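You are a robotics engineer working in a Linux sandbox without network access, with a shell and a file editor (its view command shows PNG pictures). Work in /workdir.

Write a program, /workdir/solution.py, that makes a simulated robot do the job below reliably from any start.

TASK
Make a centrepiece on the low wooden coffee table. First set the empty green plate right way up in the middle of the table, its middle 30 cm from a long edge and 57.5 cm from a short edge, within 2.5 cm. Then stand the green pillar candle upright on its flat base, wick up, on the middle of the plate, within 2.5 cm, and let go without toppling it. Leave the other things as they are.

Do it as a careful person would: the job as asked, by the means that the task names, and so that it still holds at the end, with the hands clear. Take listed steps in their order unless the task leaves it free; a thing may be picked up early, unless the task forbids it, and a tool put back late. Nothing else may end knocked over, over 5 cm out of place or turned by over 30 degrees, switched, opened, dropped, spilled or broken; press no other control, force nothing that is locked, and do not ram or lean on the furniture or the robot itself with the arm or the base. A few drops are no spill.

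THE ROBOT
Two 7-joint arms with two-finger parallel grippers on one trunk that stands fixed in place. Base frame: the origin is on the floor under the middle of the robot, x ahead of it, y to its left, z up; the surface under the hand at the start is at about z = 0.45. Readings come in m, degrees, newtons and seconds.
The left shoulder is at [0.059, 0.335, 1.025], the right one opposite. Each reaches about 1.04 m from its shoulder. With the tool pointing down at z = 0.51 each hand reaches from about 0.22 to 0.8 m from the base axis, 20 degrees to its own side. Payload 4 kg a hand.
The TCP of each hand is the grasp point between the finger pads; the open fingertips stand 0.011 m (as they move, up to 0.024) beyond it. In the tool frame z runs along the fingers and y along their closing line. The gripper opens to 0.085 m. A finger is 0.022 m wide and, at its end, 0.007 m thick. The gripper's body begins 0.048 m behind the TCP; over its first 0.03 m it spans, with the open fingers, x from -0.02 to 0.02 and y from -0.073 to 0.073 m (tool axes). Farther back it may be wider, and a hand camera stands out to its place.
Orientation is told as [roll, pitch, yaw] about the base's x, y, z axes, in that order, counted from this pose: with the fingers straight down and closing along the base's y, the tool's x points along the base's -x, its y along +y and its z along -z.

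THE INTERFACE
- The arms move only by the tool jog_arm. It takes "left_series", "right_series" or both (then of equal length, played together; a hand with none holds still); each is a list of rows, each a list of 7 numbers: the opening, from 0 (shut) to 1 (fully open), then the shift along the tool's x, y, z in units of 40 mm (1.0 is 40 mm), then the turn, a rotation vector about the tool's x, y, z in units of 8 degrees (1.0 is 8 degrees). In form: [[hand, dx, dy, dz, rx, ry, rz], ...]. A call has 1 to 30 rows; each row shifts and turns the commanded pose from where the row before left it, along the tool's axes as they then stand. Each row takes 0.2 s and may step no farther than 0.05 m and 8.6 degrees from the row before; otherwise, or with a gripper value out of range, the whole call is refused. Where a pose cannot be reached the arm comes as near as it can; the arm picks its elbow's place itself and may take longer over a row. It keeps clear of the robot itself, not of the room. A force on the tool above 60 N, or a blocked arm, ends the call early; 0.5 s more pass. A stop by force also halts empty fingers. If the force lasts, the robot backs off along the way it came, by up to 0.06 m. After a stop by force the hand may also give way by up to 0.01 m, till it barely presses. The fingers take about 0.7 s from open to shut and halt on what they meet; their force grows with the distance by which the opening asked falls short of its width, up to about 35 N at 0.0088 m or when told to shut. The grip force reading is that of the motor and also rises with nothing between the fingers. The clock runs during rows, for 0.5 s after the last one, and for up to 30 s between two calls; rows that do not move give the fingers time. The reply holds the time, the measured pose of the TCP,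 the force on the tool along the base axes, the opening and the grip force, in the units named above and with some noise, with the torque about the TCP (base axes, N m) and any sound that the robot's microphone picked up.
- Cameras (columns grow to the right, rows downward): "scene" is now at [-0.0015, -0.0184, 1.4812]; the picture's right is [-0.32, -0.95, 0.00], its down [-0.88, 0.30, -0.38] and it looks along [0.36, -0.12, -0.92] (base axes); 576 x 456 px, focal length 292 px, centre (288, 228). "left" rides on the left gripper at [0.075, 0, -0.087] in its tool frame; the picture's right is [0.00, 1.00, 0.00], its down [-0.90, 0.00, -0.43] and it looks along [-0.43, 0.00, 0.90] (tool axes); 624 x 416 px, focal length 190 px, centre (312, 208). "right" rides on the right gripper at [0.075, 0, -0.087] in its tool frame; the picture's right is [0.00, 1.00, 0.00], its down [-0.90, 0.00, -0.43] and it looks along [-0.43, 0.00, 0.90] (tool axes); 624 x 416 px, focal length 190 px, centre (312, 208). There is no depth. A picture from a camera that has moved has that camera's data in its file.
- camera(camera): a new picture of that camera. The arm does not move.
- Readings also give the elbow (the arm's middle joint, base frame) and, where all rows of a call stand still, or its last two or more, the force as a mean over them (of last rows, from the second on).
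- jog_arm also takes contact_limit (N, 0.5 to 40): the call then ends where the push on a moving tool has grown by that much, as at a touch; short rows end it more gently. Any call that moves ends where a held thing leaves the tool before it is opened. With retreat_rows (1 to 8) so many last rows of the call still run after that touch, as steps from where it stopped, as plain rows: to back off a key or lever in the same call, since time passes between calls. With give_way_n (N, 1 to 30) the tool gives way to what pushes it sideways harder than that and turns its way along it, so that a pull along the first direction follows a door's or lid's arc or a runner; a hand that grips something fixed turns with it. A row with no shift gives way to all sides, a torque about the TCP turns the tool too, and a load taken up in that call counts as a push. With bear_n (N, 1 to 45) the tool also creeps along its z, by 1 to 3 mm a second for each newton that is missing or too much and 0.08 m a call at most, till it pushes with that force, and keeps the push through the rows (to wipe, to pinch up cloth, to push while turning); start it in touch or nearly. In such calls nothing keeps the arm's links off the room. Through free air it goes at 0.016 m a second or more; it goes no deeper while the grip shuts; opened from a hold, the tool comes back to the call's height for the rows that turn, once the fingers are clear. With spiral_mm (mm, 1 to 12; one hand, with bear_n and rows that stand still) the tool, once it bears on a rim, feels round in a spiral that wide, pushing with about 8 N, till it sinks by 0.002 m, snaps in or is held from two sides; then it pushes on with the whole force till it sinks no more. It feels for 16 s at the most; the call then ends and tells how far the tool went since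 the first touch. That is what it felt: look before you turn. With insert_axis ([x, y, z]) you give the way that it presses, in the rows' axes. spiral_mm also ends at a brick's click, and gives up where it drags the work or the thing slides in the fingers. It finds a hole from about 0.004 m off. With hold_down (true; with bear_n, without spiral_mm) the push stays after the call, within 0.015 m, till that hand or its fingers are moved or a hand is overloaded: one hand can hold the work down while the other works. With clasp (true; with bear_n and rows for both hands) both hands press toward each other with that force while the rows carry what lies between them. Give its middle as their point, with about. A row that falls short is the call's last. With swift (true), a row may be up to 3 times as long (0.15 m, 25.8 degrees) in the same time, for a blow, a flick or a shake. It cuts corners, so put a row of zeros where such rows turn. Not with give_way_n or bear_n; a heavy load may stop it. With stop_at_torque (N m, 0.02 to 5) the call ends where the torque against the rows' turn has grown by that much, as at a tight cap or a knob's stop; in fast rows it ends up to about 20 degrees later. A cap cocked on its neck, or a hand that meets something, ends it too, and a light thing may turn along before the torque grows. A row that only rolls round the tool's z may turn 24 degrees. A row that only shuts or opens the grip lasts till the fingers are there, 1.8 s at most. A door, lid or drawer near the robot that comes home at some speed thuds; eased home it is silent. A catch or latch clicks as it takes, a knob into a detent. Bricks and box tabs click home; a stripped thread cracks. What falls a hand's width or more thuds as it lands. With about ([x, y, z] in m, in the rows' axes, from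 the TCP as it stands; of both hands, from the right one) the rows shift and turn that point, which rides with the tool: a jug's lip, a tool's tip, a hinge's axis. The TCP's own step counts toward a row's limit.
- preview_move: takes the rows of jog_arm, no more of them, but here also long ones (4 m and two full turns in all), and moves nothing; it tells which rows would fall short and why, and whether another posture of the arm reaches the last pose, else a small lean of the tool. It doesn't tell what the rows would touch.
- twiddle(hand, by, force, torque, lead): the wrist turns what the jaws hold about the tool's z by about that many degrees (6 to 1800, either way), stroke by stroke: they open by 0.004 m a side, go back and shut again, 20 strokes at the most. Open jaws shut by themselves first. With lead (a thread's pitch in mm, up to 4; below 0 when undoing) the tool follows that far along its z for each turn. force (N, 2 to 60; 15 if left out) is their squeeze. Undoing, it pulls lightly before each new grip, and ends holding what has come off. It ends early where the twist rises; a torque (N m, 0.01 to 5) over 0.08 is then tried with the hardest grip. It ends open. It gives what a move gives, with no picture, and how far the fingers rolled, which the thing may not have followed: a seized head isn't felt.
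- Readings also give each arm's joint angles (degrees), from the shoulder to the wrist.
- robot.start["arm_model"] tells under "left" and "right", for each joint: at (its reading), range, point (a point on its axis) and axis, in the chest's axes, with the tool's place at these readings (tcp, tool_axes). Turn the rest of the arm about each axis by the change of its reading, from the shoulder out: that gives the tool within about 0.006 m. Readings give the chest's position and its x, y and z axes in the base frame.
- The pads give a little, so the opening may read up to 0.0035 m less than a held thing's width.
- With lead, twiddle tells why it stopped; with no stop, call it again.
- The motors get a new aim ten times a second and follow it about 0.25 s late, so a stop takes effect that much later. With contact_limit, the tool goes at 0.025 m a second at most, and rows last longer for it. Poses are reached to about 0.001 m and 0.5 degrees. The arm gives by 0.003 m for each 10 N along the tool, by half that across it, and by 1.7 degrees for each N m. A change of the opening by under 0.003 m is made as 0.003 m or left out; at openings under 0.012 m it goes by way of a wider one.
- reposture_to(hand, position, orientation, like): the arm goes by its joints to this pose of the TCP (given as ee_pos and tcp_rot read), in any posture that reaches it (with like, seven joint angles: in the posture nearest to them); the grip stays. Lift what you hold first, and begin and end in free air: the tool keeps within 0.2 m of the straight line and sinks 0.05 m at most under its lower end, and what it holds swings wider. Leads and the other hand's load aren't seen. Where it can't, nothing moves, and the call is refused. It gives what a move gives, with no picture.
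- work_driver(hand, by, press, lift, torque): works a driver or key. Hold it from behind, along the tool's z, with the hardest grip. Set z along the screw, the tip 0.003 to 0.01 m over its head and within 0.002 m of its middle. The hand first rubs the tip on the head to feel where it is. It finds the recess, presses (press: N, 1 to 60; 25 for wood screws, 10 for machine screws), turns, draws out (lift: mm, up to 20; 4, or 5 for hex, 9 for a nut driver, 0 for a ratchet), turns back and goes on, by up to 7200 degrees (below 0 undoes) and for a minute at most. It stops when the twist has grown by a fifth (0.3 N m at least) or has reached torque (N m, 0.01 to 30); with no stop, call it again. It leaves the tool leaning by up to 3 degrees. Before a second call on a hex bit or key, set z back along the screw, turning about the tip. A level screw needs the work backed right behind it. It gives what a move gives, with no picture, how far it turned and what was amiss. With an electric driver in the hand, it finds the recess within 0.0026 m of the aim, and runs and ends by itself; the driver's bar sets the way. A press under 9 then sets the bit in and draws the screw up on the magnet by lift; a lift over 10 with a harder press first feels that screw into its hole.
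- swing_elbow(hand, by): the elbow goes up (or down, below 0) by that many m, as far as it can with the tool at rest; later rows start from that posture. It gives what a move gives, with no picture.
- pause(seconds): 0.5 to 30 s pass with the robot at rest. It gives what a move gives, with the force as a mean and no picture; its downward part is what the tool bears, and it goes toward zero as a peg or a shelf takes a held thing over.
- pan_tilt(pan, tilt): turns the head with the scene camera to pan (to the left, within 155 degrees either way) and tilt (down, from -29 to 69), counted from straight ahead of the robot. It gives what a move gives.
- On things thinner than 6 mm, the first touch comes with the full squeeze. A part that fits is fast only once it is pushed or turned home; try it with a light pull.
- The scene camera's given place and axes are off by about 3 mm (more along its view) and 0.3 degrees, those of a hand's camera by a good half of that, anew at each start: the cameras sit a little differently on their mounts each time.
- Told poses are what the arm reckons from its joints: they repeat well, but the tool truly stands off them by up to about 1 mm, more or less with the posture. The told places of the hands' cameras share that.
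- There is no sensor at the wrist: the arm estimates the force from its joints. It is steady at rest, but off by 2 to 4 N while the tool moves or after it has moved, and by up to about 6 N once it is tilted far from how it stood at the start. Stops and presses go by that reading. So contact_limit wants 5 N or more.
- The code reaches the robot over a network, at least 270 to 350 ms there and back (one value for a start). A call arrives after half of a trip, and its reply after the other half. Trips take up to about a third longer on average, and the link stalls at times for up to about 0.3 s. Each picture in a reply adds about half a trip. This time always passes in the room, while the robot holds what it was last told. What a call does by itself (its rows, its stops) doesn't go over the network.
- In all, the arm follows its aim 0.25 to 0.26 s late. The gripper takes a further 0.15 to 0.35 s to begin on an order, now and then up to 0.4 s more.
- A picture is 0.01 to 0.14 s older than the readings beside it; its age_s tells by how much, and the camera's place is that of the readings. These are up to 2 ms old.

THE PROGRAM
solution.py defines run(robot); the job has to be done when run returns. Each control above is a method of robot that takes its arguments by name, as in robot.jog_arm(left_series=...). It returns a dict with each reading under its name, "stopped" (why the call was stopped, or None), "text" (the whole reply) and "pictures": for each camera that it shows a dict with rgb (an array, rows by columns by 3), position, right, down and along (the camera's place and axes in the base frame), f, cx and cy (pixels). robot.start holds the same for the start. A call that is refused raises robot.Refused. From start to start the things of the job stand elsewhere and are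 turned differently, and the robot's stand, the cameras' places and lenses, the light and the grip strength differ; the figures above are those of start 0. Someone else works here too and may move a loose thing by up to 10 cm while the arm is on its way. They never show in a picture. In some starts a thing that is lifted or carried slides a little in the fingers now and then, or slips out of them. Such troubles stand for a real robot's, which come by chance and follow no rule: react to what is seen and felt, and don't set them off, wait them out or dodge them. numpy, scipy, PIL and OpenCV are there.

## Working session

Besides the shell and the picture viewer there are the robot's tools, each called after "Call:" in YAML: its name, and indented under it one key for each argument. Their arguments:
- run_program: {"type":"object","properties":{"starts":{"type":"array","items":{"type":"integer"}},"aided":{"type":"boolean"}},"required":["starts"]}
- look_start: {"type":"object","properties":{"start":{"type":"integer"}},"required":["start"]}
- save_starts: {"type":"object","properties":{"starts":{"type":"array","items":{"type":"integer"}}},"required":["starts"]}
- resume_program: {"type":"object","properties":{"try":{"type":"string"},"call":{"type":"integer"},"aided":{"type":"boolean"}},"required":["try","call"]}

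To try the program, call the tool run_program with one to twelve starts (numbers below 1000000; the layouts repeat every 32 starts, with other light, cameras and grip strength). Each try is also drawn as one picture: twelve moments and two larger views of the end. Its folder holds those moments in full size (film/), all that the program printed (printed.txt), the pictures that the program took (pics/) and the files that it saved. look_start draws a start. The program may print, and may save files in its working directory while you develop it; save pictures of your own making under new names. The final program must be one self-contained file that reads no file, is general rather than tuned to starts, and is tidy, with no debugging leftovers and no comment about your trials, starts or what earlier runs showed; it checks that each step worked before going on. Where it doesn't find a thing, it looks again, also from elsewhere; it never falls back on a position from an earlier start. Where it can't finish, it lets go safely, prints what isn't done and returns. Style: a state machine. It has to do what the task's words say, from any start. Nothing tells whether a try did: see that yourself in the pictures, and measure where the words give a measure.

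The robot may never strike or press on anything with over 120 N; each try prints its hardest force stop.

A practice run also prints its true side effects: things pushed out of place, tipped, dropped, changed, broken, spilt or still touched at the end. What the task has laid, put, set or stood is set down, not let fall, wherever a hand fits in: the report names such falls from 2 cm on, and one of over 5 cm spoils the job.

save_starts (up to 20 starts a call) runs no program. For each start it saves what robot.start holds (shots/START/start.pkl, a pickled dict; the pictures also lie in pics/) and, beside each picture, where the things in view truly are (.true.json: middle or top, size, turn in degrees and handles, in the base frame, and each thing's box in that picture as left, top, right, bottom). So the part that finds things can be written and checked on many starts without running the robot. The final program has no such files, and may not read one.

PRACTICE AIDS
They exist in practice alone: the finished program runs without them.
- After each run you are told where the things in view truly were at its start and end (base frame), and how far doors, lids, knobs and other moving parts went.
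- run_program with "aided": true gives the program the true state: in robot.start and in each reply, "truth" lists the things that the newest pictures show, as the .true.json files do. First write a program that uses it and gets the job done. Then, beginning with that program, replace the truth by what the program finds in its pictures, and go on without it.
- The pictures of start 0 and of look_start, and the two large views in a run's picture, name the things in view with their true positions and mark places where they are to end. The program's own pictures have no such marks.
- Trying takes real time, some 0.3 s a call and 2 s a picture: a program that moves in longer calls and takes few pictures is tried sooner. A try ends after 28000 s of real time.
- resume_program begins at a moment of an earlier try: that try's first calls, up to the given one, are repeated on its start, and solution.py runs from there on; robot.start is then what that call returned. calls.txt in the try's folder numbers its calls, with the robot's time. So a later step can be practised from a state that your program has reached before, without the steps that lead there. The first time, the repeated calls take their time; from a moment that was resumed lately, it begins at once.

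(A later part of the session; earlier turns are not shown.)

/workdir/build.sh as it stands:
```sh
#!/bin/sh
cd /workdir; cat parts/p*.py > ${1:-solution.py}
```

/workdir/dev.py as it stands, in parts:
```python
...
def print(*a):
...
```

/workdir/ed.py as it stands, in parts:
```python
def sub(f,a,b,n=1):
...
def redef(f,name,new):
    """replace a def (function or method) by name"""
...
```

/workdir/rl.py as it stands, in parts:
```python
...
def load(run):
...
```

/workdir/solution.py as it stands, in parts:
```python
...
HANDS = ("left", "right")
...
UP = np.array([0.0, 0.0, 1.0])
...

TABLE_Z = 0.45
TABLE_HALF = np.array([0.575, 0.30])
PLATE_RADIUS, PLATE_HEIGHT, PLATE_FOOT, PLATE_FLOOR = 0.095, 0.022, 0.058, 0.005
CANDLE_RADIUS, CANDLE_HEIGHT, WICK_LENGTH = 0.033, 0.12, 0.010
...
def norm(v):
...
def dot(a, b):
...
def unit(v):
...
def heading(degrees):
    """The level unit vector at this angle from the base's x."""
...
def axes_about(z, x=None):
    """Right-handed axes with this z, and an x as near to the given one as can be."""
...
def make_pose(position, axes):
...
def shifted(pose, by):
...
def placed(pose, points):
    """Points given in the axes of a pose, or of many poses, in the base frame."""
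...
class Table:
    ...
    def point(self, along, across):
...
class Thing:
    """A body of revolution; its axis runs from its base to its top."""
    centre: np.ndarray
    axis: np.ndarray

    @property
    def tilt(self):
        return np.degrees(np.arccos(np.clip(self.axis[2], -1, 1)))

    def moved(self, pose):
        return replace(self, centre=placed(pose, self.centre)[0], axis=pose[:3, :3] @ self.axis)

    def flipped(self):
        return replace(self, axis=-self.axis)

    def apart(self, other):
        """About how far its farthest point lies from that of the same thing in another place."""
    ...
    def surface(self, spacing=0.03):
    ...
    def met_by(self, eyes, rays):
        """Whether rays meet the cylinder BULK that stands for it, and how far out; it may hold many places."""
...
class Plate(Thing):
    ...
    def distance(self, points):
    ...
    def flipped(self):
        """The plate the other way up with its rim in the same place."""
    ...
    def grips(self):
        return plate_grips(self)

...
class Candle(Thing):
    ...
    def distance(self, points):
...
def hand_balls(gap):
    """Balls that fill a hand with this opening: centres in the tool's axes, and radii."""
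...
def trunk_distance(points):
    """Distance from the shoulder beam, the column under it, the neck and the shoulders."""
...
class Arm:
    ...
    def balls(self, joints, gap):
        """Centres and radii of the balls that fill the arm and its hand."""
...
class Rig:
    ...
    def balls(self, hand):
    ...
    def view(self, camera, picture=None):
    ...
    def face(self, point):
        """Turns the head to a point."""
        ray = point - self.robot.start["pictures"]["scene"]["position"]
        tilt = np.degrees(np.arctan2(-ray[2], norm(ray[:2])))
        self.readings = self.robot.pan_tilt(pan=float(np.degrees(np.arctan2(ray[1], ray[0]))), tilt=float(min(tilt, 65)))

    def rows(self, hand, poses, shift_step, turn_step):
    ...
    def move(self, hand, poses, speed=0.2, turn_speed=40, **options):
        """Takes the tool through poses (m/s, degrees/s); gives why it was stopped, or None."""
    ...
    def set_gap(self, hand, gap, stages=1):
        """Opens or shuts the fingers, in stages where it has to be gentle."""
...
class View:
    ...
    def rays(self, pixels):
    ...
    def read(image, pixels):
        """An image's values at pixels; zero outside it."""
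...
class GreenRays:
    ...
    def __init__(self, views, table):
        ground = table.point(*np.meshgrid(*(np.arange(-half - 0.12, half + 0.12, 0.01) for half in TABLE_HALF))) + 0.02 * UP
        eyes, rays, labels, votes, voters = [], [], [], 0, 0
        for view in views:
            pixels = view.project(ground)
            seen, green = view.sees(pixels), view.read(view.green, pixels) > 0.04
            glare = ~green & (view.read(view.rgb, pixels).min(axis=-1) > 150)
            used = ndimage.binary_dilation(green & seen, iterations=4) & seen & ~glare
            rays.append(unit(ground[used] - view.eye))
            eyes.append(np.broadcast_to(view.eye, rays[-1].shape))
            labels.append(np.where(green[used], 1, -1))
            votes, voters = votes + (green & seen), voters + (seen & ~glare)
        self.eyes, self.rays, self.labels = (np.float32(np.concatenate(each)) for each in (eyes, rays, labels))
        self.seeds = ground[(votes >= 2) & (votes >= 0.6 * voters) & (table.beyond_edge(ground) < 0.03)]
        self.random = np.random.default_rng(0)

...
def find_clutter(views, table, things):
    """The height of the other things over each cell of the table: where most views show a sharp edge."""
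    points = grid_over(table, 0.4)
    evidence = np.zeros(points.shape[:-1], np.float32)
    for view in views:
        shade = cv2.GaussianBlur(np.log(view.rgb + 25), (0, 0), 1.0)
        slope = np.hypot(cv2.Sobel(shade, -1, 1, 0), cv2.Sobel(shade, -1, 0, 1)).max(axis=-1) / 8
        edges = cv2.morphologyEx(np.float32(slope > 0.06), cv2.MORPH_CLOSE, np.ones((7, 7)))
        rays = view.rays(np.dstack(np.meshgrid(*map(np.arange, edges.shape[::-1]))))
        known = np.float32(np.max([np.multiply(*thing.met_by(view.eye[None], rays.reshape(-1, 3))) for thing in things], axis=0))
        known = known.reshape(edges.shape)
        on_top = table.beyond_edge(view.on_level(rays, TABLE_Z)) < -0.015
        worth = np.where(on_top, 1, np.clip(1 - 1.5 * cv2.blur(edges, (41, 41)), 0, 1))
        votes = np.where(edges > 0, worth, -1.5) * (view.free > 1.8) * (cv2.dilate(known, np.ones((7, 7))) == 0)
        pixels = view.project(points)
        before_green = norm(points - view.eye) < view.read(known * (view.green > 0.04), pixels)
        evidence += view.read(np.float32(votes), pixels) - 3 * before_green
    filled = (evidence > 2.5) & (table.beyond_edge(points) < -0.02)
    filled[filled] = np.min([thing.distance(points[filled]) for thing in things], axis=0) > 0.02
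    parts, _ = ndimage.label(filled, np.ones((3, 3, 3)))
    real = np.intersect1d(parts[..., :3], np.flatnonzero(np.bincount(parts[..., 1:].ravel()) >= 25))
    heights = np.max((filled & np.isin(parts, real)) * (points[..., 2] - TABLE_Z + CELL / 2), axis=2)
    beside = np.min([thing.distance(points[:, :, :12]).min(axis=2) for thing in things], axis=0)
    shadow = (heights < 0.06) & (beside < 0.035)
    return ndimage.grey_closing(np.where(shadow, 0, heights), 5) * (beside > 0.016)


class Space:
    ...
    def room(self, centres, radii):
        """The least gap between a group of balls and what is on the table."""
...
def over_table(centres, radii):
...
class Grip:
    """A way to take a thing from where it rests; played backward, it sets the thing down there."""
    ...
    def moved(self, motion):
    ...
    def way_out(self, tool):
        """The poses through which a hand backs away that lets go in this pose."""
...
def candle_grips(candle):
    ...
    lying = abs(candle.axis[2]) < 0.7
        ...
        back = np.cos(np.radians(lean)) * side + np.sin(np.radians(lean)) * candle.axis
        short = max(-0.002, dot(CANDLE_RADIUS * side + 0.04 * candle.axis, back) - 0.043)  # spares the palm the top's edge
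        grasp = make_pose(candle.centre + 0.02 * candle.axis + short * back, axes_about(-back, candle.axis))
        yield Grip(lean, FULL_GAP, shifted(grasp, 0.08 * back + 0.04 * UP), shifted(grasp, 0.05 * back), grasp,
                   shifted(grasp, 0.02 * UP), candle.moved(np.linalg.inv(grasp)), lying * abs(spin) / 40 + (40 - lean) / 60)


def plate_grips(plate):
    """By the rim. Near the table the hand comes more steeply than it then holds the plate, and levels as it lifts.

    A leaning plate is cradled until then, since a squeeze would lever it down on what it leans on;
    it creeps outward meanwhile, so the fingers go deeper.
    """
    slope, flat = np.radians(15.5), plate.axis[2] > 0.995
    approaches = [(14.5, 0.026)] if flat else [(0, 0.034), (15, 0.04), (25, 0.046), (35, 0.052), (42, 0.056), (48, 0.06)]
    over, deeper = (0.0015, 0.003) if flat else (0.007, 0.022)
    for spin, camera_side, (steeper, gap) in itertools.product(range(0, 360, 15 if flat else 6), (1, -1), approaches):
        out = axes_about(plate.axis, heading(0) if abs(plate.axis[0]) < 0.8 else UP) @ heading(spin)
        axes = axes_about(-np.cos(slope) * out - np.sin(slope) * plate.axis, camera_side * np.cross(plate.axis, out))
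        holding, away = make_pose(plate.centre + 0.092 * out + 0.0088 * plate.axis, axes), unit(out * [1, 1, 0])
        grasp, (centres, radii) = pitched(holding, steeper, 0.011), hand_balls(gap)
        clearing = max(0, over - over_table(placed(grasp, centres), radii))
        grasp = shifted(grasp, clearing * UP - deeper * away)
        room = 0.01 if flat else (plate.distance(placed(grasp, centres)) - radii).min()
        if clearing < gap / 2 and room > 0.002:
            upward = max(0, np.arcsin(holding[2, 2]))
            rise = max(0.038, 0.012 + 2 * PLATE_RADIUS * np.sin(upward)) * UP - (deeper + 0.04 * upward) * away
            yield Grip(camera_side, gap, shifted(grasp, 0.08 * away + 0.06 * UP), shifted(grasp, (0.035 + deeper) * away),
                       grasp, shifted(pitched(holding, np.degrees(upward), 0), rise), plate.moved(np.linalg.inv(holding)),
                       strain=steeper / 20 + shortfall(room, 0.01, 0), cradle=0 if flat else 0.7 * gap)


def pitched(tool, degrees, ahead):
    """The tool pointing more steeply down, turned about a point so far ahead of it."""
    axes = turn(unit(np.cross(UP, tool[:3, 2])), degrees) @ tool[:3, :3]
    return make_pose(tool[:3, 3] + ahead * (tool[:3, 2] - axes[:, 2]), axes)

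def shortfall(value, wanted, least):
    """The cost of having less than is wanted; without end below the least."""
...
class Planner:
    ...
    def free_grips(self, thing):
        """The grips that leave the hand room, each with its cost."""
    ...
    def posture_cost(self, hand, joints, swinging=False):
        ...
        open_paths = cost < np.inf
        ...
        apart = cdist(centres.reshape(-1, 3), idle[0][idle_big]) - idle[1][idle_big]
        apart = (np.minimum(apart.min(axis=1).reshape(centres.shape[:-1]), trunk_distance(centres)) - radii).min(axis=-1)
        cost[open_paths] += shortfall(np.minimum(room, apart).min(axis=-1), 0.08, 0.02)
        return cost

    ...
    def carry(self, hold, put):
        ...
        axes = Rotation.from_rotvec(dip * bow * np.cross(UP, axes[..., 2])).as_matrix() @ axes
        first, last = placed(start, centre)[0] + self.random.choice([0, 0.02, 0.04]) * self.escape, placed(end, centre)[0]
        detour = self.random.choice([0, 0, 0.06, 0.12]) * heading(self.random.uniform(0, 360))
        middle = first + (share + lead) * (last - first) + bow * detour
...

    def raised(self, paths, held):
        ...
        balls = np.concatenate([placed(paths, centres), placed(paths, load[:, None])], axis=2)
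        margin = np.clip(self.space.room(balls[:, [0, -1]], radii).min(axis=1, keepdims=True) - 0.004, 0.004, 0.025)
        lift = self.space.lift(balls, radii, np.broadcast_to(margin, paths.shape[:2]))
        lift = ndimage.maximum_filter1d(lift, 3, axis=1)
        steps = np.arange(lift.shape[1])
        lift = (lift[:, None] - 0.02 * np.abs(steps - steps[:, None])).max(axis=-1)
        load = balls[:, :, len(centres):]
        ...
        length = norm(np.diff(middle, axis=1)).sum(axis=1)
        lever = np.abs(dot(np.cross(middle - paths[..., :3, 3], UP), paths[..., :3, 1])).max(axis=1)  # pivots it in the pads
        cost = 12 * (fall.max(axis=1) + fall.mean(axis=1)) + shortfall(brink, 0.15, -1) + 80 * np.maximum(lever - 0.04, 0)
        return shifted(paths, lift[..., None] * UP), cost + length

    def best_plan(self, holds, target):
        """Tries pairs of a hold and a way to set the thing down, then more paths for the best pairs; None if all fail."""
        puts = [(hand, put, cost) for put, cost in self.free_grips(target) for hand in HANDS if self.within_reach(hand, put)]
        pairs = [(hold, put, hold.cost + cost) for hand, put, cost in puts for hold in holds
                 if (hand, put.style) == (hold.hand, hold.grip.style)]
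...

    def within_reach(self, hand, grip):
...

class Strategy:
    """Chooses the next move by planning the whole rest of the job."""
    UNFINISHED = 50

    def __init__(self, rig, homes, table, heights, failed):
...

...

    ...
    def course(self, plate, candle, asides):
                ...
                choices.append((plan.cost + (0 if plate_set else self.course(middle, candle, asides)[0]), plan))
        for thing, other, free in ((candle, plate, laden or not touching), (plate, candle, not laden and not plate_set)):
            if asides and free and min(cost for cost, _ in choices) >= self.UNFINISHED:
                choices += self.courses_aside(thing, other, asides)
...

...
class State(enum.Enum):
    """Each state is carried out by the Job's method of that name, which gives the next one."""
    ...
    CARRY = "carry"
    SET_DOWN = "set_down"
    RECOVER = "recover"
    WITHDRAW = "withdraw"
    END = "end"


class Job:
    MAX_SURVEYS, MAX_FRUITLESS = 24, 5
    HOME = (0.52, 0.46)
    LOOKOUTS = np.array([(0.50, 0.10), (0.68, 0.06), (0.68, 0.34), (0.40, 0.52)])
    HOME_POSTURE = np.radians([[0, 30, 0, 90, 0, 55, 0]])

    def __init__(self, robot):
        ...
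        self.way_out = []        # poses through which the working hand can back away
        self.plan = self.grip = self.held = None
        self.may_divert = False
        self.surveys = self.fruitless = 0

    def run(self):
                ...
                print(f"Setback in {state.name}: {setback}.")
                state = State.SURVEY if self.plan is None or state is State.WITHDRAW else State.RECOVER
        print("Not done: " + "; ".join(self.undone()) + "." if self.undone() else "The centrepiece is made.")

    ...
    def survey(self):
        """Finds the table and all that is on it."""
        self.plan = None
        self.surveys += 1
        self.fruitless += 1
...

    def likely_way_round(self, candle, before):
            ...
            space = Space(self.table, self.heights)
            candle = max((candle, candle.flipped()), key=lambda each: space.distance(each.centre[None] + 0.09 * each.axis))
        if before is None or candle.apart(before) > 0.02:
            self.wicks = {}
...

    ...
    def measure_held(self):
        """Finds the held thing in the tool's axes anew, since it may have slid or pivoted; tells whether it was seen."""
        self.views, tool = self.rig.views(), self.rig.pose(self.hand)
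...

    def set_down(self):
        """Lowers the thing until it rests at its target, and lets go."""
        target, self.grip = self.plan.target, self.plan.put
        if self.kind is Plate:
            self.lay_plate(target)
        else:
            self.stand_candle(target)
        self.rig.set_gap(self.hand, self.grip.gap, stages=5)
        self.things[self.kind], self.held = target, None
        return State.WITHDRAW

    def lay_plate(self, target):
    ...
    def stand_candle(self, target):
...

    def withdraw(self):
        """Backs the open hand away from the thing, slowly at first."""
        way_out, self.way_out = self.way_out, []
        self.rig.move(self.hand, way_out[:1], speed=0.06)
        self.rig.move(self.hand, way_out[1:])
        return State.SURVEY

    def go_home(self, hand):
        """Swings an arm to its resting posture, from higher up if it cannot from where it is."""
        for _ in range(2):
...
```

Call:
run_program:
  starts: [134,198,262,294]
  aided: true

```text
start 134: the program ran to its end; ended at 109 s after 65 calls; force stops 0; side effects: small plate is still touched; picture: runs/031_start134/film.png
truly, at the start (base frame, m): side plate middle [0.658, -0.048, 0.495], turned 93.0 degrees; coffee table top top [0.513, -0.124, 0.45], turned -45.0 degrees; pillar candle middle [0.73, -0.028, 0.482], turned -38.0 degrees
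truly, at the end (base frame, m): side plate middle [0.542, -0.122, 0.506], turned 67.0 degrees; coffee table top top [0.513, -0.124, 0.45], turned -45.0 degrees; pillar candle middle [0.73, -0.028, 0.482], turned -38.0 degrees; lever nutcracker middle [0.242, -0.426, 0.484], turned 45.0 degrees; lever nutcracker lever middle [0.212, -0.395, 0.62], turned to 0.0 degrees (shut 0.0, open 75.0); food can middle [0.822, 0.072, 0.504], turned -45.0 degrees
truly, parts that move: lever nutcracker lever turns from 0 (shut) to 75 (open) degrees: 0 at the start, 0 to 0 on the way, 0 at the end; television remote power key slides from 0 (shut) to 3 (open) mm: -0 at the start, -0 to -0 on the way, -0 at the end; television remote channel key slides from 0 (shut) to 3 (open) mm: -0 at the start, -0 to -0 on the way, -0 at the end
Rp <Not done: the plate is not seen right way up in the middle o>

start 198: the program ran to its end; ended at 107 s after 65 calls; force stops 0; side effects: small plate is still touched; picture: runs/031_start198/film.png
truly, at the start (base frame, m): side plate middle [0.658, -0.048, 0.495], turned 93.0 degrees; coffee table top top [0.513, -0.124, 0.45], turned -45.0 degrees; pillar candle middle [0.73, -0.028, 0.482], turned -38.0 degrees
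truly, at the end (base frame, m): side plate middle [0.546, -0.114, 0.504], turned 67.0 degrees; coffee table top top [0.513, -0.124, 0.45], turned -45.0 degrees; pillar candle middle [0.73, -0.028, 0.482], turned -38.0 degrees; lever nutcracker middle [0.242, -0.426, 0.484], turned 45.0 degrees; lever nutcracker lever middle [0.212, -0.395, 0.62], turned to 0.0 degrees (shut 0.0, open 75.0); food can middle [0.822, 0.072, 0.504], turned -45.0 degrees
truly, parts that move: lever nutcracker lever turns from 0 (shut) to 75 (open) degrees: 0 at the start, 0 to 0 on the way, 0 at the end; television remote power key slides from 0 (shut) to 3 (open) mm: -0 at the start, -0 to -0 on the way, -0 at the end; television remote channel key slides from 0 (shut) to 3 (open) mm: -0 at the start, -0 to -0 on the way, -0 at the end
Rp <Not done: the plate is not seen right way up in the middle o>

start 262: the program ran to its end; ended at 110 s after 65 calls; force stops 0; side effects: small plate is still touched; picture: runs/031_start262/film.png
truly, at the start (base frame, m): side plate middle [0.658, -0.048, 0.495], turned 93.0 degrees; coffee table top top [0.513, -0.124, 0.45], turned -45.0 degrees; pillar candle middle [0.73, -0.028, 0.482], turned -38.0 degrees
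truly, at the end (base frame, m): side plate middle [0.55, -0.128, 0.507], turned 49.0 degrees; coffee table top top [0.513, -0.124, 0.45], turned -45.0 degrees; pillar candle middle [0.73, -0.028, 0.482], turned -38.0 degrees; lever nutcracker middle [0.242, -0.426, 0.484], turned 45.0 degrees; lever nutcracker lever middle [0.212, -0.395, 0.62], turned to 0.0 degrees (shut 0.0, open 75.0); food can middle [0.822, 0.072, 0.504], turned -45.0 degrees
truly, parts that move: lever nutcracker lever turns from 0 (shut) to 75 (open) degrees: 0 at the start, 0 to 0 on the way, 0 at the end; television remote power key slides from 0 (shut) to 3 (open) mm: -0 at the start, -0 to -0 on the way, -0 at the end; television remote channel key slides from 0 (shut) to 3 (open) mm: -0 at the start, -0 to -0 on the way, -0 at the end
Rp <Not done: the plate is not seen right way up in the middle o>

start 294: the program ran to its end; ended at 109 s after 65 calls; force stops 0; side effects: small plate is still touched; picture: runs/031_start294/film.png
truly, at the start (base frame, m): side plate middle [0.658, -0.048, 0.495], turned 93.0 degrees; coffee table top top [0.513, -0.124, 0.45], turned -45.0 degrees; pillar candle middle [0.73, -0.028, 0.482], turned -38.0 degrees
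truly, at the end (base frame, m): side plate middle [0.545, -0.115, 0.5], turned 66.0 degrees; coffee table top top [0.513, -0.124, 0.45], turned -45.0 degrees; pillar candle middle [0.73, -0.028, 0.482], turned -38.0 degrees; lever nutcracker middle [0.242, -0.426, 0.484], turned 45.0 degrees; lever nutcracker lever middle [0.212, -0.395, 0.62], turned to 0.0 degrees (shut 0.0, open 75.0); food can middle [0.822, 0.072, 0.504], turned -45.0 degrees
truly, parts that move: lever nutcracker lever turns from 0 (shut) to 75 (open) degrees: 0 at the start, 0 to 0 on the way, 0 at the end
Rp <Not done: the plate is not seen right way up in the middle o>
```

```bash
cd /workdir && for s in 134 198 262 294; do echo "== $s"; cat runs/031_start$s/dev.txt | cut -c1-130 | grep -v "^The\|^Not\|survey"; done
```

```text
== 134
    -1 pick az79/el24 put az90/el30 cost 6.6/11.4 fall 0.038
   before in tool [11, -22, 64] tilt 158 [0.658, -0.048, 0.495] candle [0.73, -0.028, 0.482] gap 0.056 F 0
   after  in tool [9, -25, 69] tilt 158 [0.656, -0.042, 0.495] candle [0.73, -0.028, 0.482] gap 0.04 F 0
   before in tool [-25, 37, 83] tilt 149 [0.651, -0.021, 0.507] candle [0.73, -0.028, 0.482] gap 0.04 F 0
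   after  in tool [-31, 16, 89] tilt 149 [0.641, -0.013, 0.525] candle [0.73, -0.028, 0.482] gap 0.0045 F 20
  held p err [0, 4, 0] t154/149 moved [-31, 0, 2] 0deg sect [99, 9] gap 0.0045 F20
  held p err [-1, 3, 1] t124/126 moved [-2, 0, -3] 0deg sect [97, 8] gap 0.0045 F20
  held p err [1, 5, -5] t85/86 moved [-1, 0, 4] 5deg sect [101, 11] gap 0.0045 F19
  held p err [1, 2, -4] t62/63 moved [3, 0, -2] 0deg sect [98, 11] gap 0.0045 F20
  held p err [-2, 5, -1] t5/6 moved [3, 0, 2] 0deg sect [99, 11] gap 0.0045 F20
   end    in tool [-31, 16, 89] tilt 6 [0.542, -0.122, 0.506] candle [0.73, -0.028, 0.482] gap 0.0045 F 20
== 198
    -1 pick az79/el23 put az90/el30 cost 5.9/11.0 fall 0.073
   before in tool [11, -19, 67] tilt 158 [0.658, -0.048, 0.495] candle [0.73, -0.028, 0.482] gap 0.0563 F 0
   after  in tool [8, -24, 74] tilt 158 [0.655, -0.039, 0.495] candle [0.73, -0.028, 0.482] gap 0.0397 F 0
   before in tool [-28, 39, 87] tilt 148 [0.65, -0.016, 0.509] candle [0.73, -0.028, 0.482] gap 0.0397 F 1
   after  in tool [-33, 16, 94] tilt 148 [0.639, -0.006, 0.528] candle [0.73, -0.028, 0.482] gap 0.0043 F 21
  held p err [3, -1, 2] t153/148 moved [-31, 0, 3] 0deg sect [100, 10] gap 0.0043 F21
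  held p err [-1, 3, 0] t126/126 moved [-5, 0, 2] 5deg sect [103, 12] gap 0.0043 F21
  held p err [2, -3, 3] t85/85 moved [5, 0, -7] 0deg sect [96, 10] gap 0.0043 F20
  held p err [1, 0, -2] t62/63 moved [-2, 0, 6] 0deg sect [102, 11] gap 0.0043 F21
  held p err [-1, 0, 1] t5/6 moved [1, 0, -1] 0deg sect [100, 11] gap 0.0043 F21
   end    in tool [-32, 15, 95] tilt 6 [0.546, -0.114, 0.504] candle [0.73, -0.028, 0.482] gap 0.0043 F 21
== 262
    -1 pick az79/el23 put az75/el30 cost 5.5/10.5 fall 0.085
   before in tool [12, -21, 66] tilt 158 [0.658, -0.048, 0.495] candle [0.73, -0.028, 0.482] gap 0.0563 F 0
   after  in tool [10, -25, 70] tilt 158 [0.656, -0.043, 0.496] candle [0.73, -0.028, 0.482] gap 0.0396 F 0
   before in tool [-26, 40, 83] tilt 148 [0.651, -0.02, 0.509] candle [0.73, -0.028, 0.482] gap 0.0396 F 0
   after  in tool [-35, 17, 89] tilt 148 [0.636, -0.011, 0.526] candle [0.73, -0.028, 0.482] gap 0.0044 F 14
  held p err [3, -2, 2] t153/148 moved [-31, 0, -3] 0deg sect [95, 8] gap 0.0044 F14
  held p err [-1, 1, 1] t133/132 moved [-11, 0, 2] 8deg sect [100, 11] gap 0.0044 F14
  held p err [0, -1, 4] t90/90 moved [0, 0, -5] 0deg sect [96, 10] gap 0.0044 F13
  held p err [1, -1, -1] t63/63 moved [3, 0, 6] 0deg sect [100, 11] gap 0.0044 F14
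  held p err [0, 0, 0] t8/7 moved [2, 0, 0] 0deg sect [99, 11] gap 0.0048 F14
   end    in tool [-37, 16, 91] tilt 7 [0.55, -0.128, 0.507] candle [0.73, -0.028, 0.482] gap 0.0048 F 14
== 294
    1 pick az79/el24 put az90/el30 cost 5.4/10.7 fall 0.038
   before in tool [-14, 21, 68] tilt 158 [0.658, -0.048, 0.495] candle [0.73, -0.028, 0.482] gap 0.056 F 0
   after  in tool [-12, 26, 72] tilt 158 [0.656, -0.042, 0.496] candle [0.73, -0.028, 0.482] gap 0.0392 F 0
   before in tool [25, -38, 87] tilt 148 [0.651, -0.017, 0.508] candle [0.73, -0.028, 0.482] gap 0.0392 F 0
   after  in tool [32, -17, 95] tilt 148 [0.639, -0.007, 0.525] candle [0.73, -0.028, 0.482] gap 0.0043 F 27
  held p err [1, -3, 1] t152/148 moved [30, 0, 1] 0deg sect [97, 9] gap 0.0043 F27
  held p err [0, 0, 1] t115/114 moved [2, 0, 3] 0deg sect [100, 10] gap 0.0043 F27
  held p err [-2, -1, 1] t83/83 moved [2, 0, -2] 3deg sect [99, 10] gap 0.0043 F26
  held p err [-2, 4, 6] t67/66 moved [-7, 0, 0] 0deg sect [96, 10] gap 0.0043 F27
  held p err [0, -2, 2] t3/5 moved [6, 0, 0] 0deg sect [98, 10] gap 0.0043 F27
   end    in tool [32, -15, 95] tilt 5 [0.545, -0.115, 0.5] candle [0.73, -0.028, 0.482] gap 0.0043 F 27
```

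```bash
cd /workdir; ./build.sh; python3 - <<'E'
from rl import *
L=load('030_start107')
for i,e in enumerate(L[:36]):
    if e['name'] in('survey','measure_held') and i>8:
        t=e['truth']; print(i,e['name'][:6],e['readings']['time_s'],'plate',t['side plate']['centre'],'candle',t['pillar candle']['centre'],t['pillar candle']['tilt'],'table',e['table'][0].round(3))
E
```

```text
9 survey 146.1 plate [0.776, 0.096, 0.461] candle [0.577, 0.065, 0.483] 90 table [0.771 0.102 0.45 ]
14 survey 222.5 plate [0.776, 0.096, 0.461] candle [0.577, 0.065, 0.483] 90 table [0.771 0.102 0.45 ]
19 measur 254.3 plate [0.776, 0.096, 0.461] candle [0.576, 0.065, 0.502] 90 table [0.771 0.102 0.45 ]
20 survey 295.8 plate [0.778, 0.096, 0.461] candle [0.623, 0.055, 0.482] 90 table [0.771 0.102 0.45 ]
25 measur 327.5 plate [0.778, 0.096, 0.461] candle [0.623, 0.055, 0.501] 90 table [0.771 0.102 0.45 ]
26 measur 332.0 plate [0.78, 0.097, 0.461] candle [0.627, 0.059, 0.491] 81 table [0.771 0.102 0.45 ]
27 measur 336.7 plate [0.78, 0.097, 0.461] candle [0.65, 0.069, 0.524] 57 table [0.771 0.102 0.45 ]
28 measur 342.2 plate [0.795, 0.098, 0.461] candle [0.71, 0.074, 0.54] 33 table [0.771 0.102 0.45 ]
29 measur 346.9 plate [0.795, 0.098, 0.461] candle [0.795, 0.081, 0.543] 9 table [0.771 0.102 0.45 ]
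30 measur 353.9 plate [0.795, 0.098, 0.461] candle [0.782, 0.096, 0.517] 3 table [0.771 0.102 0.45 ]
31 survey 393.7 plate [0.795, 0.098, 0.461] candle [0.779, 0.098, 0.515] 0 table [0.771 0.102 0.45 ]
```

```bash
cd /workdir && python3 - <<'E'
from ed import *
sub('p6','''        margin = np.clip(self.space.room(balls[:, [0, -1]], radii).min(axis=1, keepdims=True) - 0.004, 0.004, 0.025)
        lift = self.space.lift(balls, radii, np.broadcast_to(margin, paths.shape[:2]))
        lift = ndimage.maximum_filter1d(lift, 3, axis=1)
        steps = np.arange(lift.shape[1])
''','''        steps = np.arange(paths.shape[1])
        at_start, at_end = (np.maximum(self.space.room(balls[:, [end]], radii) - 0.004, 0.004) for end in (0, -1))
        margin = np.minimum(at_start + 0.003 * steps, np.minimum(at_end, 0.025))
        lift = ndimage.maximum_filter1d(self.space.lift(balls, radii, margin), 3, axis=1)
''')
redef('p8','set_down','''
    def set_down(self):
        """Lowers the thing until it rests at its target."""
        target, self.grip = self.plan.target, self.plan.put
        if self.kind is Plate:
            self.lay_plate(target)
        else:
            self.stand_candle(target)
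        self.things[self.kind] = target
        return State.WITHDRAW
''')
sub('p8','''        self.held = None
        rig.set_gap(hand, self.grip.gap, stages=5)
        return State.WITHDRAW
''','''        return State.WITHDRAW
''')
redef('p8','withdraw','''
    def withdraw(self):
        """Lets go and backs the hand away from the thing, slowly at first."""
        way_out, self.way_out, self.held = self.way_out, [], None
        self.rig.set_gap(self.hand, self.grip.gap, stages=5)
        self.rig.move(self.hand, way_out[:1], speed=0.06)
        self.rig.move(self.hand, way_out[1:])
        return State.SURVEY
''')
sub('p8','''                state = State.SURVEY if self.plan is None or state is State.WITHDRAW else State.RECOVER
''','''                state = AFTER_SETBACK.get(state, State.RECOVER)
''')
sub('p8','''    END = "end"

''','''    END = "end"


AFTER_SETBACK = {State.SURVEY: State.SURVEY, State.DECIDE: State.SURVEY,
                 State.RECOVER: State.WITHDRAW, State.WITHDRAW: State.SURVEY}

''')
sub('p8','''        self.plan = None
        self.surveys += 1''','''        self.surveys += 1''')
E
./build.sh; awk 'length>120{print FILENAME": "FNR": "length}' parts/*.py; python3 -m pyflakes solution.py 2>&1 | head; python3 - <<'E'
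import ast,re
src=open('/workdir/solution.py').read(); t=ast.parse(src)
names=set()
for n in ast.walk(t):
    if isinstance(n,(ast.FunctionDef,ast.ClassDef)): names.add(n.name)
    elif isinstance(n,ast.Name) and isinstance(n.ctx,ast.Store) : names.add(n.id)
    elif isinstance(n,ast.Attribute) and isinstance(n.ctx,ast.Store): names.add(n.attr)
    elif isinstance(n,ast.alias): names.add(n.asname or n.name)
print([n for n in names if len(re.findall(r'\b'+re.escape(n)+r'\b',src))<2])
E
```

```text
parts/p2_rig.py: 44: 121
parts/p4_things.py: 12: 124
parts/p5_space.py: 25: 129
parts/p6_plan.py: 44: 123
parts/p6_plan.py: 47: 124
parts/p6_plan.py: 57: 121
parts/p6_plan.py: 70: 122
parts/p6_plan.py: 71: 122
parts/p6_plan.py: 147: 121
parts/p6_plan.py: 196: 122
parts/p6_plan.py: 216: 125
parts/p6_plan.py: 217: 122
parts/p6_plan.py: 221: 122
parts/p6_plan.py: 222: 125
parts/p7_strategy.py: 50: 121
parts/p8_job.py: 130: 123
parts/p8_job.py: 162: 121
python3.13: No module named pyflakes
[]
```

```bash
cd /workdir && python3 - <<'E'
from ed import *
sub('p2','''        tilt = np.degrees(np.arctan2(-ray[2], norm(ray[:2])))
        self.readings = self.robot.pan_tilt(pan=float(np.degrees(np.arctan2(ray[1], ray[0]))), tilt=float(min(tilt, 65)))
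''','''        pan, tilt = np.degrees(np.arctan2([ray[1], -ray[2]], [ray[0], norm(ray[:2])])).tolist()
        self.readings = self.robot.pan_tilt(pan=pan, tilt=min(tilt, 65))
''')
sub('p4','''        ground = table.point(*np.meshgrid(*(np.arange(-half - 0.12, half + 0.12, 0.01) for half in TABLE_HALF))) + 0.02 * UP
''','''        along, across = (np.arange(-half, half, 0.01) for half in TABLE_HALF + 0.12)
        ground = table.point(*np.meshgrid(along, across)) + 0.02 * UP
''')
sub('p5','''        known = np.float32(np.max([np.multiply(*thing.met_by(view.eye[None], rays.reshape(-1, 3))) for thing in things], axis=0))
        known = known.reshape(edges.shape)
''','''        ranges = [np.multiply(*thing.met_by(view.eye[None], rays.reshape(-1, 3))) for thing in things]
        known = np.float32(np.max(ranges, axis=0)).reshape(edges.shape)  # how far off the plate or the candle is
''')
sub('p6','''        short = max(-0.002, dot(CANDLE_RADIUS * side + 0.04 * candle.axis, back) - 0.043)  # spares the palm the top's edge
''','''        top_edge = dot(CANDLE_RADIUS * side + 0.04 * candle.axis, back)
        short = max(-0.002, top_edge - 0.043)  # keeps the palm off that edge
''')
sub('p6','''                   shifted(grasp, 0.02 * UP), candle.moved(np.linalg.inv(grasp)), lying * abs(spin) / 40 + (40 - lean) / 60)
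''','''                   shifted(grasp, 0.02 * UP), candle.moved(np.linalg.inv(grasp)),
                   strain=lying * abs(spin) / 40 + (40 - lean) / 60)
''')
redef('p6','plate_grips','''
def plate_grips(plate):
    """By the rim. Near the table the hand comes more steeply than it then holds the plate, and levels as it lifts.

    A leaning plate is cradled until then, since a squeeze would lever it down on what it leans on;
    it creeps outward meanwhile, so the fingers go deeper.
    """
    slope, flat = np.radians(15.5), plate.axis[2] > 0.995
    if flat:
        spins, over, deeper, approaches = range(0, 360, 15), 0.0015, 0.003, [(14.5, 0.026)]
    else:
        spins, over, deeper = range(0, 360, 6), 0.007, 0.022
        approaches = [(0, 0.034), (15, 0.04), (25, 0.046), (35, 0.052), (42, 0.056), (48, 0.06)]
    for spin, camera_side, (steeper, gap) in itertools.product(spins, (1, -1), approaches):
        out = axes_about(plate.axis, heading(0) if abs(plate.axis[0]) < 0.8 else UP) @ heading(spin)
        axes = axes_about(-np.cos(slope) * out - np.sin(slope) * plate.axis, camera_side * np.cross(plate.axis, out))
        holding, away = make_pose(plate.centre + 0.092 * out + 0.0088 * plate.axis, axes), unit(out * [1, 1, 0])
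        grasp, (centres, radii) = pitched(holding, steeper, 0.011), hand_balls(gap)
        clearing = max(0, over - over_table(placed(grasp, centres), radii))
        grasp = shifted(grasp, clearing * UP - deeper * away)
        room = 0.01 if flat else (plate.distance(placed(grasp, centres)) - radii).min()
        if clearing < gap / 2 and room > 0.002:
            upward = max(0, np.arcsin(holding[2, 2]))
            rise = max(0.038, 0.012 + 2 * PLATE_RADIUS * np.sin(upward)) * UP - (deeper + 0.04 * upward) * away
            hover, near = shifted(grasp, 0.08 * away + 0.06 * UP), shifted(grasp, (0.035 + deeper) * away)
            lifted = shifted(pitched(holding, np.degrees(upward), 0), rise)
            yield Grip(camera_side, gap, hover, near, grasp, lifted, plate.moved(np.linalg.inv(holding)),
                       strain=steeper / 20 + shortfall(room, 0.01, 0), cradle=0 if flat else 0.7 * gap)
''')
sub('p6','''        apart = (np.minimum(apart.min(axis=1).reshape(centres.shape[:-1]), trunk_distance(centres)) - radii).min(axis=-1)
        cost[open_paths] += shortfall(np.minimum(room, apart).min(axis=-1), 0.08, 0.02)
''','''        apart = np.minimum(apart.min(axis=1).reshape(centres.shape[:-1]), trunk_distance(centres)) - radii
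        cost[open_paths] += shortfall(np.minimum(room, apart.min(axis=-1)).min(axis=-1), 0.08, 0.02)
''')
sub('p6','''        first, last = placed(start, centre)[0] + self.random.choice([0, 0.02, 0.04]) * self.escape, placed(end, centre)[0]
''','''        first = placed(start, centre)[0] + self.random.choice([0, 0.02, 0.04]) * self.escape
        last = placed(end, centre)[0]
''')
sub('p6','''        lever = np.abs(dot(np.cross(middle - paths[..., :3, 3], UP), paths[..., :3, 1])).max(axis=1)  # pivots it in the pads
        cost = 12 * (fall.max(axis=1) + fall.mean(axis=1)) + shortfall(brink, 0.15, -1) + 80 * np.maximum(lever - 0.04, 0)
        return shifted(paths, lift[..., None] * UP), cost + length
''','''        pivot_lever = np.abs(dot(np.cross(middle - paths[..., :3, 3], UP), paths[..., :3, 1])).max(axis=1)
        harm = 12 * (fall.max(axis=1) + fall.mean(axis=1)) + shortfall(brink, 0.15, -1)
        return shifted(paths, lift[..., None] * UP), harm + 80 * np.maximum(pivot_lever - 0.04, 0) + length
''')
sub('p6','''        """Tries pairs of a hold and a way to set the thing down, then more paths for the best pairs; None if all fail."""
        puts = [(hand, put, cost) for put, cost in self.free_grips(target) for hand in HANDS if self.within_reach(hand, put)]
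''','''        """Tries pairs of a hold and a way to set the thing down, then more paths for the best; None if all fail."""
        puts = [(hand, put, cost) for put, cost in self.free_grips(target)
                for hand in HANDS if self.within_reach(hand, put)]
''')
sub('p7','''        for thing, other, free in ((candle, plate, laden or not touching), (plate, candle, not laden and not plate_set)):
''','''        for thing, other, free in ((candle, plate, laden or not touching), (plate, candle, not (laden or plate_set))):
''')
sub('p7','''class Strategy:''','''# ---------------------------------------------------------------- what to move next

class Strategy:''')
sub('p7','''    UNFINISHED = 50
''','''    UNFINISHED = 50  # the cost of each step of the job for which no way is found
''')
sub('p8','''            candle = max((candle, candle.flipped()), key=lambda each: space.distance(each.centre[None] + 0.09 * each.axis))
''','''            ahead, behind = space.distance(candle.centre + np.outer([0.09, -0.09], candle.axis))
            candle = candle if ahead >= behind else candle.flipped()
''')
sub('p8','''"""Finds the held thing in the tool's axes anew, since it may have slid or pivoted; tells whether it was seen."""''','''"""Finds the held thing in the tool's axes anew, since it may have slid; tells whether it was seen."""''')
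sub('p1','''    """A body of revolution; its axis runs from its base to its top."""
''','''    """A body of revolution; its axis runs from its base to its top.

    Each kind gives its shape as rings (radius, height above the centre): BASE and TOP at its ends, EDGES that
    make its outline, RINGS that cover its surface. BULK is a cylinder (radius, height, half length) like it.
    """
''')
sub('p1','''TABLE_Z = 0.45
''','''# The sizes of the things; where they are is found in the pictures.
TABLE_Z = 0.45
''')
sub('p8','''        self.may_divert = False
        self.surveys = self.fruitless = 0
''','''        self.may_divert = False  # whether the held thing may still be stood aside after a setback
        self.surveys = self.fruitless = 0  # in all, and since a move was last planned
''')
sub('p8','''    HOME = (0.52, 0.46)
''','''    HOME = (0.52, 0.46)  # where a hand's camera rests, ahead of the robot and to its own side
''')
E
./build.sh; awk 'length>120{print FILENAME": "FNR": "length}' parts/*.py; python3 -c "import ast;ast.parse(open('solution.py').read())"; sed -n '/^# -* the job/,$p' solution.py
```

```text
# ---------------------------------------------------------------- the job

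class State(enum.Enum):
    """Each state is carried out by the Job's method of that name, which gives the next one."""
    SURVEY = "survey"
    DECIDE = "decide"
    REACH = "reach"
    GRASP = "grasp"
    CARRY = "carry"
    SET_DOWN = "set_down"
    RECOVER = "recover"
    WITHDRAW = "withdraw"
    END = "end"


AFTER_SETBACK = {State.SURVEY: State.SURVEY, State.DECIDE: State.SURVEY,
                 State.RECOVER: State.WITHDRAW, State.WITHDRAW: State.SURVEY}


class Job:
    MAX_SURVEYS, MAX_FRUITLESS = 24, 5
    HOME = (0.52, 0.46)  # where a hand's camera rests, ahead of the robot and to its own side
    LOOKOUTS = np.array([(0.50, 0.10), (0.68, 0.06), (0.68, 0.34), (0.40, 0.52)])
    HOME_POSTURE = np.radians([[0, 30, 0, 90, 0, 55, 0]])

    def __init__(self, robot):
        self.rig = Rig(robot)
        self.views = [self.rig.view(camera, picture) for camera, picture in robot.start["pictures"].items()]
        self.table, self.table_found = guess_table(self.views), False
        self.things = {Plate: None, Candle: None}
        self.heights = None      # of the clutter
        self.wicks = {}          # how much of a wick the candle's supposed "top" and "base" have shown
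        self.homes = {}          # the postures in which the arms rest
        self.failed = []         # holds that did not work
        self.way_out = []        # poses through which the working hand can back away
        self.plan = self.grip = self.held = None
        self.may_divert = False  # whether the held thing may still be stood aside after a setback
        self.surveys = self.fruitless = 0  # in all, and since a move was last planned

    def run(self):
        state = State.SURVEY
        while state is not State.END:
            try:
                state = getattr(self, state.value)()
            except (Setback, self.rig.robot.Refused) as setback:
                print(f"Setback in {state.name}: {setback}.")
                state = AFTER_SETBACK.get(state, State.RECOVER)
        print("Not done: " + "; ".join(self.undone()) + "." if self.undone() else "The centrepiece is made.")

    # -- what is known

    @property
    def hand(self):
        return self.plan.hold.hand

    @property
    def kind(self):
        return type(self.plan.target)

    @property
    def other_kind(self):
        return Candle if self.kind is Plate else Plate

    def undone(self):
        """What the latest pictures do not show as done, with some of the tolerance kept for their errors."""
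        plate, candle = self.things[Plate], self.things[Candle]
        steps = []
        if not (plate and plate.apart(plate_goal(self.table)) < TOLERANCE - 0.007):
            steps.append("the plate is not seen right way up in the middle of the table")
        if not (plate and candle and candle.apart(candle_goal(plate)) < TOLERANCE - 0.007):
            steps.append("the candle is not seen upright on the middle of the plate")
        return steps

    def holding(self):
        width, gap = self.kind.HELD_GAP, self.rig.gap(self.hand)
        return self.rig.opening[self.hand] == 0 and max(0.0012, width - 0.01) < gap < width + 0.008

    # -- looking

    def outlook(self, hand, spot):
        """The pose in which a hand's camera looks across the table from over a spot on its own side."""
        side, table = 1 if hand == "left" else -1, self.table
        eye = np.array([spot[0], side * spot[1], 0.98])
        across = table.axes[:, 1] * np.sign(dot(table.axes[:, 1], [1, -0.2 * side, 0]))
        abreast = table.point(0.6 * dot(eye - table.middle, table.axes[:, 0]), 0)
        axes = axes_about(unit(unit(abreast + 0.36 * across - eye) + unit(abreast - 0.18 * across - eye)), across)
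        return make_pose(eye - axes @ CAMERA_IN_TOOL, axes)

    def look_around(self):
        """Pictures of the table from many places, and from others each time; the arms end at rest."""
        rig, views = self.rig, []
        rig.face(self.table.middle)
        for hand in HANDS:
            self.homes[hand] = rig.arms[hand].solve(self.HOME_POSTURE, self.outlook(hand, self.HOME), 20)[0][0]
            self.go_home(hand)
        lookouts = self.LOOKOUTS + 0.03 * heading(137.0 * self.surveys)[:2] * (self.surveys > 1)
        for spots in (*zip(lookouts, lookouts[::-1]), (self.HOME, self.HOME)):
            rig.move_both({hand: self.outlook(hand, spot) for hand, spot in zip(HANDS, spots)})
            views += [rig.view(hand) for hand in HANDS]
        return views + [rig.view("scene")]

    def survey(self):
        """Finds the table and all that is on it."""
        self.surveys += 1
        self.fruitless += 1
        if self.surveys > self.MAX_SURVEYS or self.fruitless > self.MAX_FRUITLESS:
            return State.END
        views = self.look_around() + (self.views if self.surveys == 1 else [])
        if not self.table_found:
            table = find_table(views)
            self.table, self.table_found = table or guess_table(views), table is not None
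        before = self.things[Candle]
        plate, candle = find_things(views, self.table, self.things[Plate], before)
        self.things = {Plate: plate, Candle: candle}
        if not (self.table_found and plate and candle):
            print("The table, the plate or the candle is not found.")
            return State.SURVEY
        self.heights = find_clutter(views, self.table, (plate, candle))
        self.things[Candle] = self.likely_way_round(candle, before)
        return State.DECIDE

    def likely_way_round(self, candle, before):
        """Until the wick is seen from close by, it is taken to be where it was, or else at the end with more room."""
        if before is not None and abs(dot(candle.axis, before.axis)) > 0.7:
            candle = candle if dot(candle.axis, before.axis) > 0 else candle.flipped()
        elif candle.tilt > 45:
            space = Space(self.table, self.heights)
            ahead, behind = space.distance(candle.centre + np.outer([0.09, -0.09], candle.axis))
            candle = candle if ahead >= behind else candle.flipped()
        if before is None or candle.apart(before) > 0.02:
            self.wicks = {}
        return candle

    def aim(self):
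        """Fits the grip to the thing as it is seen now; raises if it or the other thing has been moved."""
        self.views, planned = self.rig.views(), self.plan.thing
        seen = track(self.things[self.kind], self.things[self.other_kind], self.views)
        if seen is None or seen.apart(planned) > 0.015:
            raise Setback(f"the {planned.NAME} is no longer where it was")
        self.things[self.kind] = seen
        self.watch_other()
        rotation = turn_between(planned.axis, seen.axis)
        self.grip = self.plan.hold.grip.moved(make_pose(seen.centre - rotation @ planned.centre, rotation))

    def watch_other(self):
        """Raises if the latest pictures show that the thing which is not being moved has left its place."""
        other = self.things[self.other_kind]
        seen, share = fit_outline(other, self.things[self.kind], self.views, np.eye(6)[:2])
        if share < 0.3 or share > 0.5 and seen.apart(other) > 0.025:
            raise Setback(f"the {other.NAME} is no longer where it was")

    def confirm_wick(self):
        """Goes on if this end has shown a wick, or no less of one than the other end."""
        candle, wicks = self.things[Candle], self.wicks
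        wicks["top"] = max(wicks.get("top", 0), wick_contrast(candle, self.views))
        if wicks["top"] < min(0.13, wicks.get("base", np.inf)):
            self.things[Candle], self.wicks = candle.flipped(), {"top": wicks.get("base", 0), "base": wicks["top"]}
            raise Setback("the wick is not at this end of the candle")

    def measure_held(self):
        """Finds the held thing in the tool's axes anew, since it may have slid; tells whether it was seen."""
        self.views, tool = self.rig.views(), self.rig.pose(self.hand)
        seen = locate_held(self.held, tool, self.things[self.other_kind], self.views)
        if seen is not None:
            self.things[self.kind], self.held = seen, seen.moved(np.linalg.inv(tool))
        return seen is not None

    # -- deciding

    def strategy(self):
        return Strategy(self.rig, self.homes, self.table, self.heights, self.failed)

    def decide(self):
        if not self.undone():
            return State.END
        self.plan = self.strategy().next_plan(self.things[Plate], self.things[Candle])
        if self.plan is None:
            print("No way is found to move the next thing.")
            if not self.wicks and self.things[Candle].tilt > 45:
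                self.things[Candle] = self.things[Candle].flipped()
            return State.SURVEY
        self.grip, self.may_divert, self.fruitless = self.plan.hold.grip, False, 0
        print(f"The {self.hand} hand moves the {self.kind.NAME} to {self.plan.target.centre.round(3)}.")
        return State.REACH

    # -- moving one thing

    def reach(self):
        """Brings the open hand near the thing, aiming anew at each stop."""
        rig, hand, plan = self.rig, self.hand, self.plan
        rig.set_gap(hand, self.grip.gap)
        self.failed.append(plan.hold)
        rig.swing(hand, plan.hold.first_joints)
        rig.go(hand, [self.grip.high])
        if not rig.can_follow(hand, np.concatenate([self.grip.way[1:], plan.carry[1:], plan.put.way[-2::-1]])):
            raise Setback("the arm cannot follow the planned path")
        self.failed.pop()
        self.aim()
        for stop, care in (("hover", {"speed": 0.12}), ("near", {"contact_limit": 10})):
            self.way_out.insert(0, rig.pose(hand))
            rig.go(hand, [getattr(self.grip, stop)], **care)
            self.aim()
        if self.kind is Candle:
            self.confirm_wick()
        return State.GRASP

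    def grasp(self):
        """Takes the thing and lifts it a little."""
        rig, hand, grip = self.rig, self.hand, self.grip
        self.way_out.insert(0, rig.pose(hand))
        self.failed.append(self.plan.hold)
        rig.go(hand, [grip.grasp], contact_limit=10)
        if grip.cradle:
            rig.set_gap(hand, grip.cradle, stages=4)
            self.way_out = grip.way_out(grip.lifted)
            rig.go(hand, [grip.lifted], speed=0.02, turn_speed=6)
        rig.set_gap(hand, 0, stages=6 if grip.cradle else 1)
        if not self.holding():
            raise Setback(f"the fingers did not shut on the {self.kind.NAME}")
        self.held = grip.held
        self.convey([grip.lifted], speed=0.04, turn_speed=15)
        if not (self.measure_held() and self.held.gripped_well()):
            raise Setback(f"the {self.kind.NAME} does not sit well in the fingers")
        self.failed.pop()
        self.may_divert = True
        return State.CARRY

    def convey(self, poses, **options):
        """Moves the held thing; raises unless it is still in the fingers, and arrives or makes the touch asked for."""
        stopped = self.rig.move(self.hand, poses, **options)
        tool = self.rig.pose(self.hand)
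        self.way_out = self.grip.way_out(tool)
        self.things[self.kind] = self.held.moved(tool)
        if not self.holding():
            raise Setback(f"the {self.kind.NAME} has slipped out of the fingers")
        if "contact_limit" not in options and (stopped or not self.rig.is_at(self.hand, poses[-1], 0.02, 10)):
            raise Setback(f"the {self.kind.NAME} did not arrive ({stopped or 'it fell short'})")

    def carry(self):
        """Follows the planned path leg by leg, and higher by as much as the thing has sunk in the fingers."""
        for first in range(0, Planner.CARRY_STEPS, 4):
            leg = self.plan.carry[first:first + 5]
            planned, real = (placed(leg, held.surface())[..., 2].min(axis=1)
                             for held in (self.plan.hold.grip.held, self.held))
            self.convey(shifted(leg, np.maximum(planned - real, 0)[:, None] * UP), speed=0.1, turn_speed=30)
            self.measure_held()
            self.watch_other()
        return State.SET_DOWN

    def set_down(self):
        """Lowers the thing until it rests at its target."""
        target, self.grip = self.plan.target, self.plan.put
        if self.kind is Plate:
            self.lay_plate(target)
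        else:
            self.stand_candle(target)
        self.things[self.kind] = target
        return State.WITHDRAW

    def lay_plate(self, target):
        offset = (target.centre - self.held.moved(self.grip.lifted).centre) * [1, 1, 0]
        self.grip = self.grip.moved(make_pose(offset, np.eye(3)))
        self.convey([self.grip.lifted], speed=0.06)
        self.convey([self.grip.grasp], speed=0.04, turn_speed=15)

    def stand_candle(self, target):
        for _ in range(3):
            axes = turn_between(self.things[Candle].axis, target.axis) @ self.rig.pose(self.hand)[:3, :3]
            standing = make_pose(target.centre - axes @ self.held.centre, axes)
            self.convey([shifted(standing, 0.012 * UP)], speed=0.06, turn_speed=20)
            self.convey([shifted(standing, -0.008 * UP)], speed=0.012, contact_limit=6)
            self.measure_held()
            candle = self.things[Candle]
            if candle.tilt < 9 and (np.abs(candle.centre - target.centre) < [0.01, 0.01, 0.008]).all():
                return
        raise Setback("the candle does not come to stand")

    # -- getting clear

    def recover(self):
        """After a setback: a thing still held is stood aside or, failing that, lowered where it is."""
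        rig, hand = self.rig, self.hand
        if self.held is not None and self.holding():
            self.measure_held()
            aside, self.may_divert = self.diversion() if self.may_divert else None, False
            if aside is not None:
                self.plan = aside
                return State.CARRY
            drop = over_table(self.things[self.kind].surface(), 0) + 0.005
            rig.move(hand, [shifted(rig.pose(hand), -drop * UP)], speed=0.02, contact_limit=6)
            self.way_out = self.grip.way_out(rig.pose(hand))
        return State.WITHDRAW

    def diversion(self):
        """A plan for standing the held thing aside, with the other thing sought anew; None if there is none."""
        green, thing, other = GreenRays(self.views, self.table), self.things[self.kind], self.things[self.other_kind]
        if len(green.seeds):
            other = locate(green.search(self.other_kind, thing, other), thing, self.views) or other
            self.things[self.other_kind] = other
        grip = replace(self.plan.hold.grip, lifted=self.rig.pose(self.hand), held=self.held)
        hold = replace(self.plan.hold, grip=grip, joints=self.rig.joints(self.hand), cost=0)
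        strategy = self.strategy()
        planner = strategy.planner(thing, other)
        plans = filter(None, (planner.best_plan([hold], place) for place in strategy.parking_places(thing, other)))
        return min(itertools.islice(plans, 4), key=lambda plan: plan.cost, default=None)

    def withdraw(self):
        """Lets go and backs the hand away from the thing, slowly at first."""
        way_out, self.way_out, self.held = self.way_out, [], None
        self.rig.set_gap(self.hand, self.grip.gap, stages=5)
        self.rig.move(self.hand, way_out[:1], speed=0.06)
        self.rig.move(self.hand, way_out[1:])
        return State.SURVEY

    def go_home(self, hand):
        """Swings an arm to its resting posture, from higher up if it cannot from where it is."""
        for _ in range(2):
            try:
                return self.rig.swing(hand, self.homes[hand])
            except Setback:
                self.rig.move(hand, [shifted(self.rig.pose(hand), 0.12 * UP)])


def run(robot):
    Job(robot).run()
```

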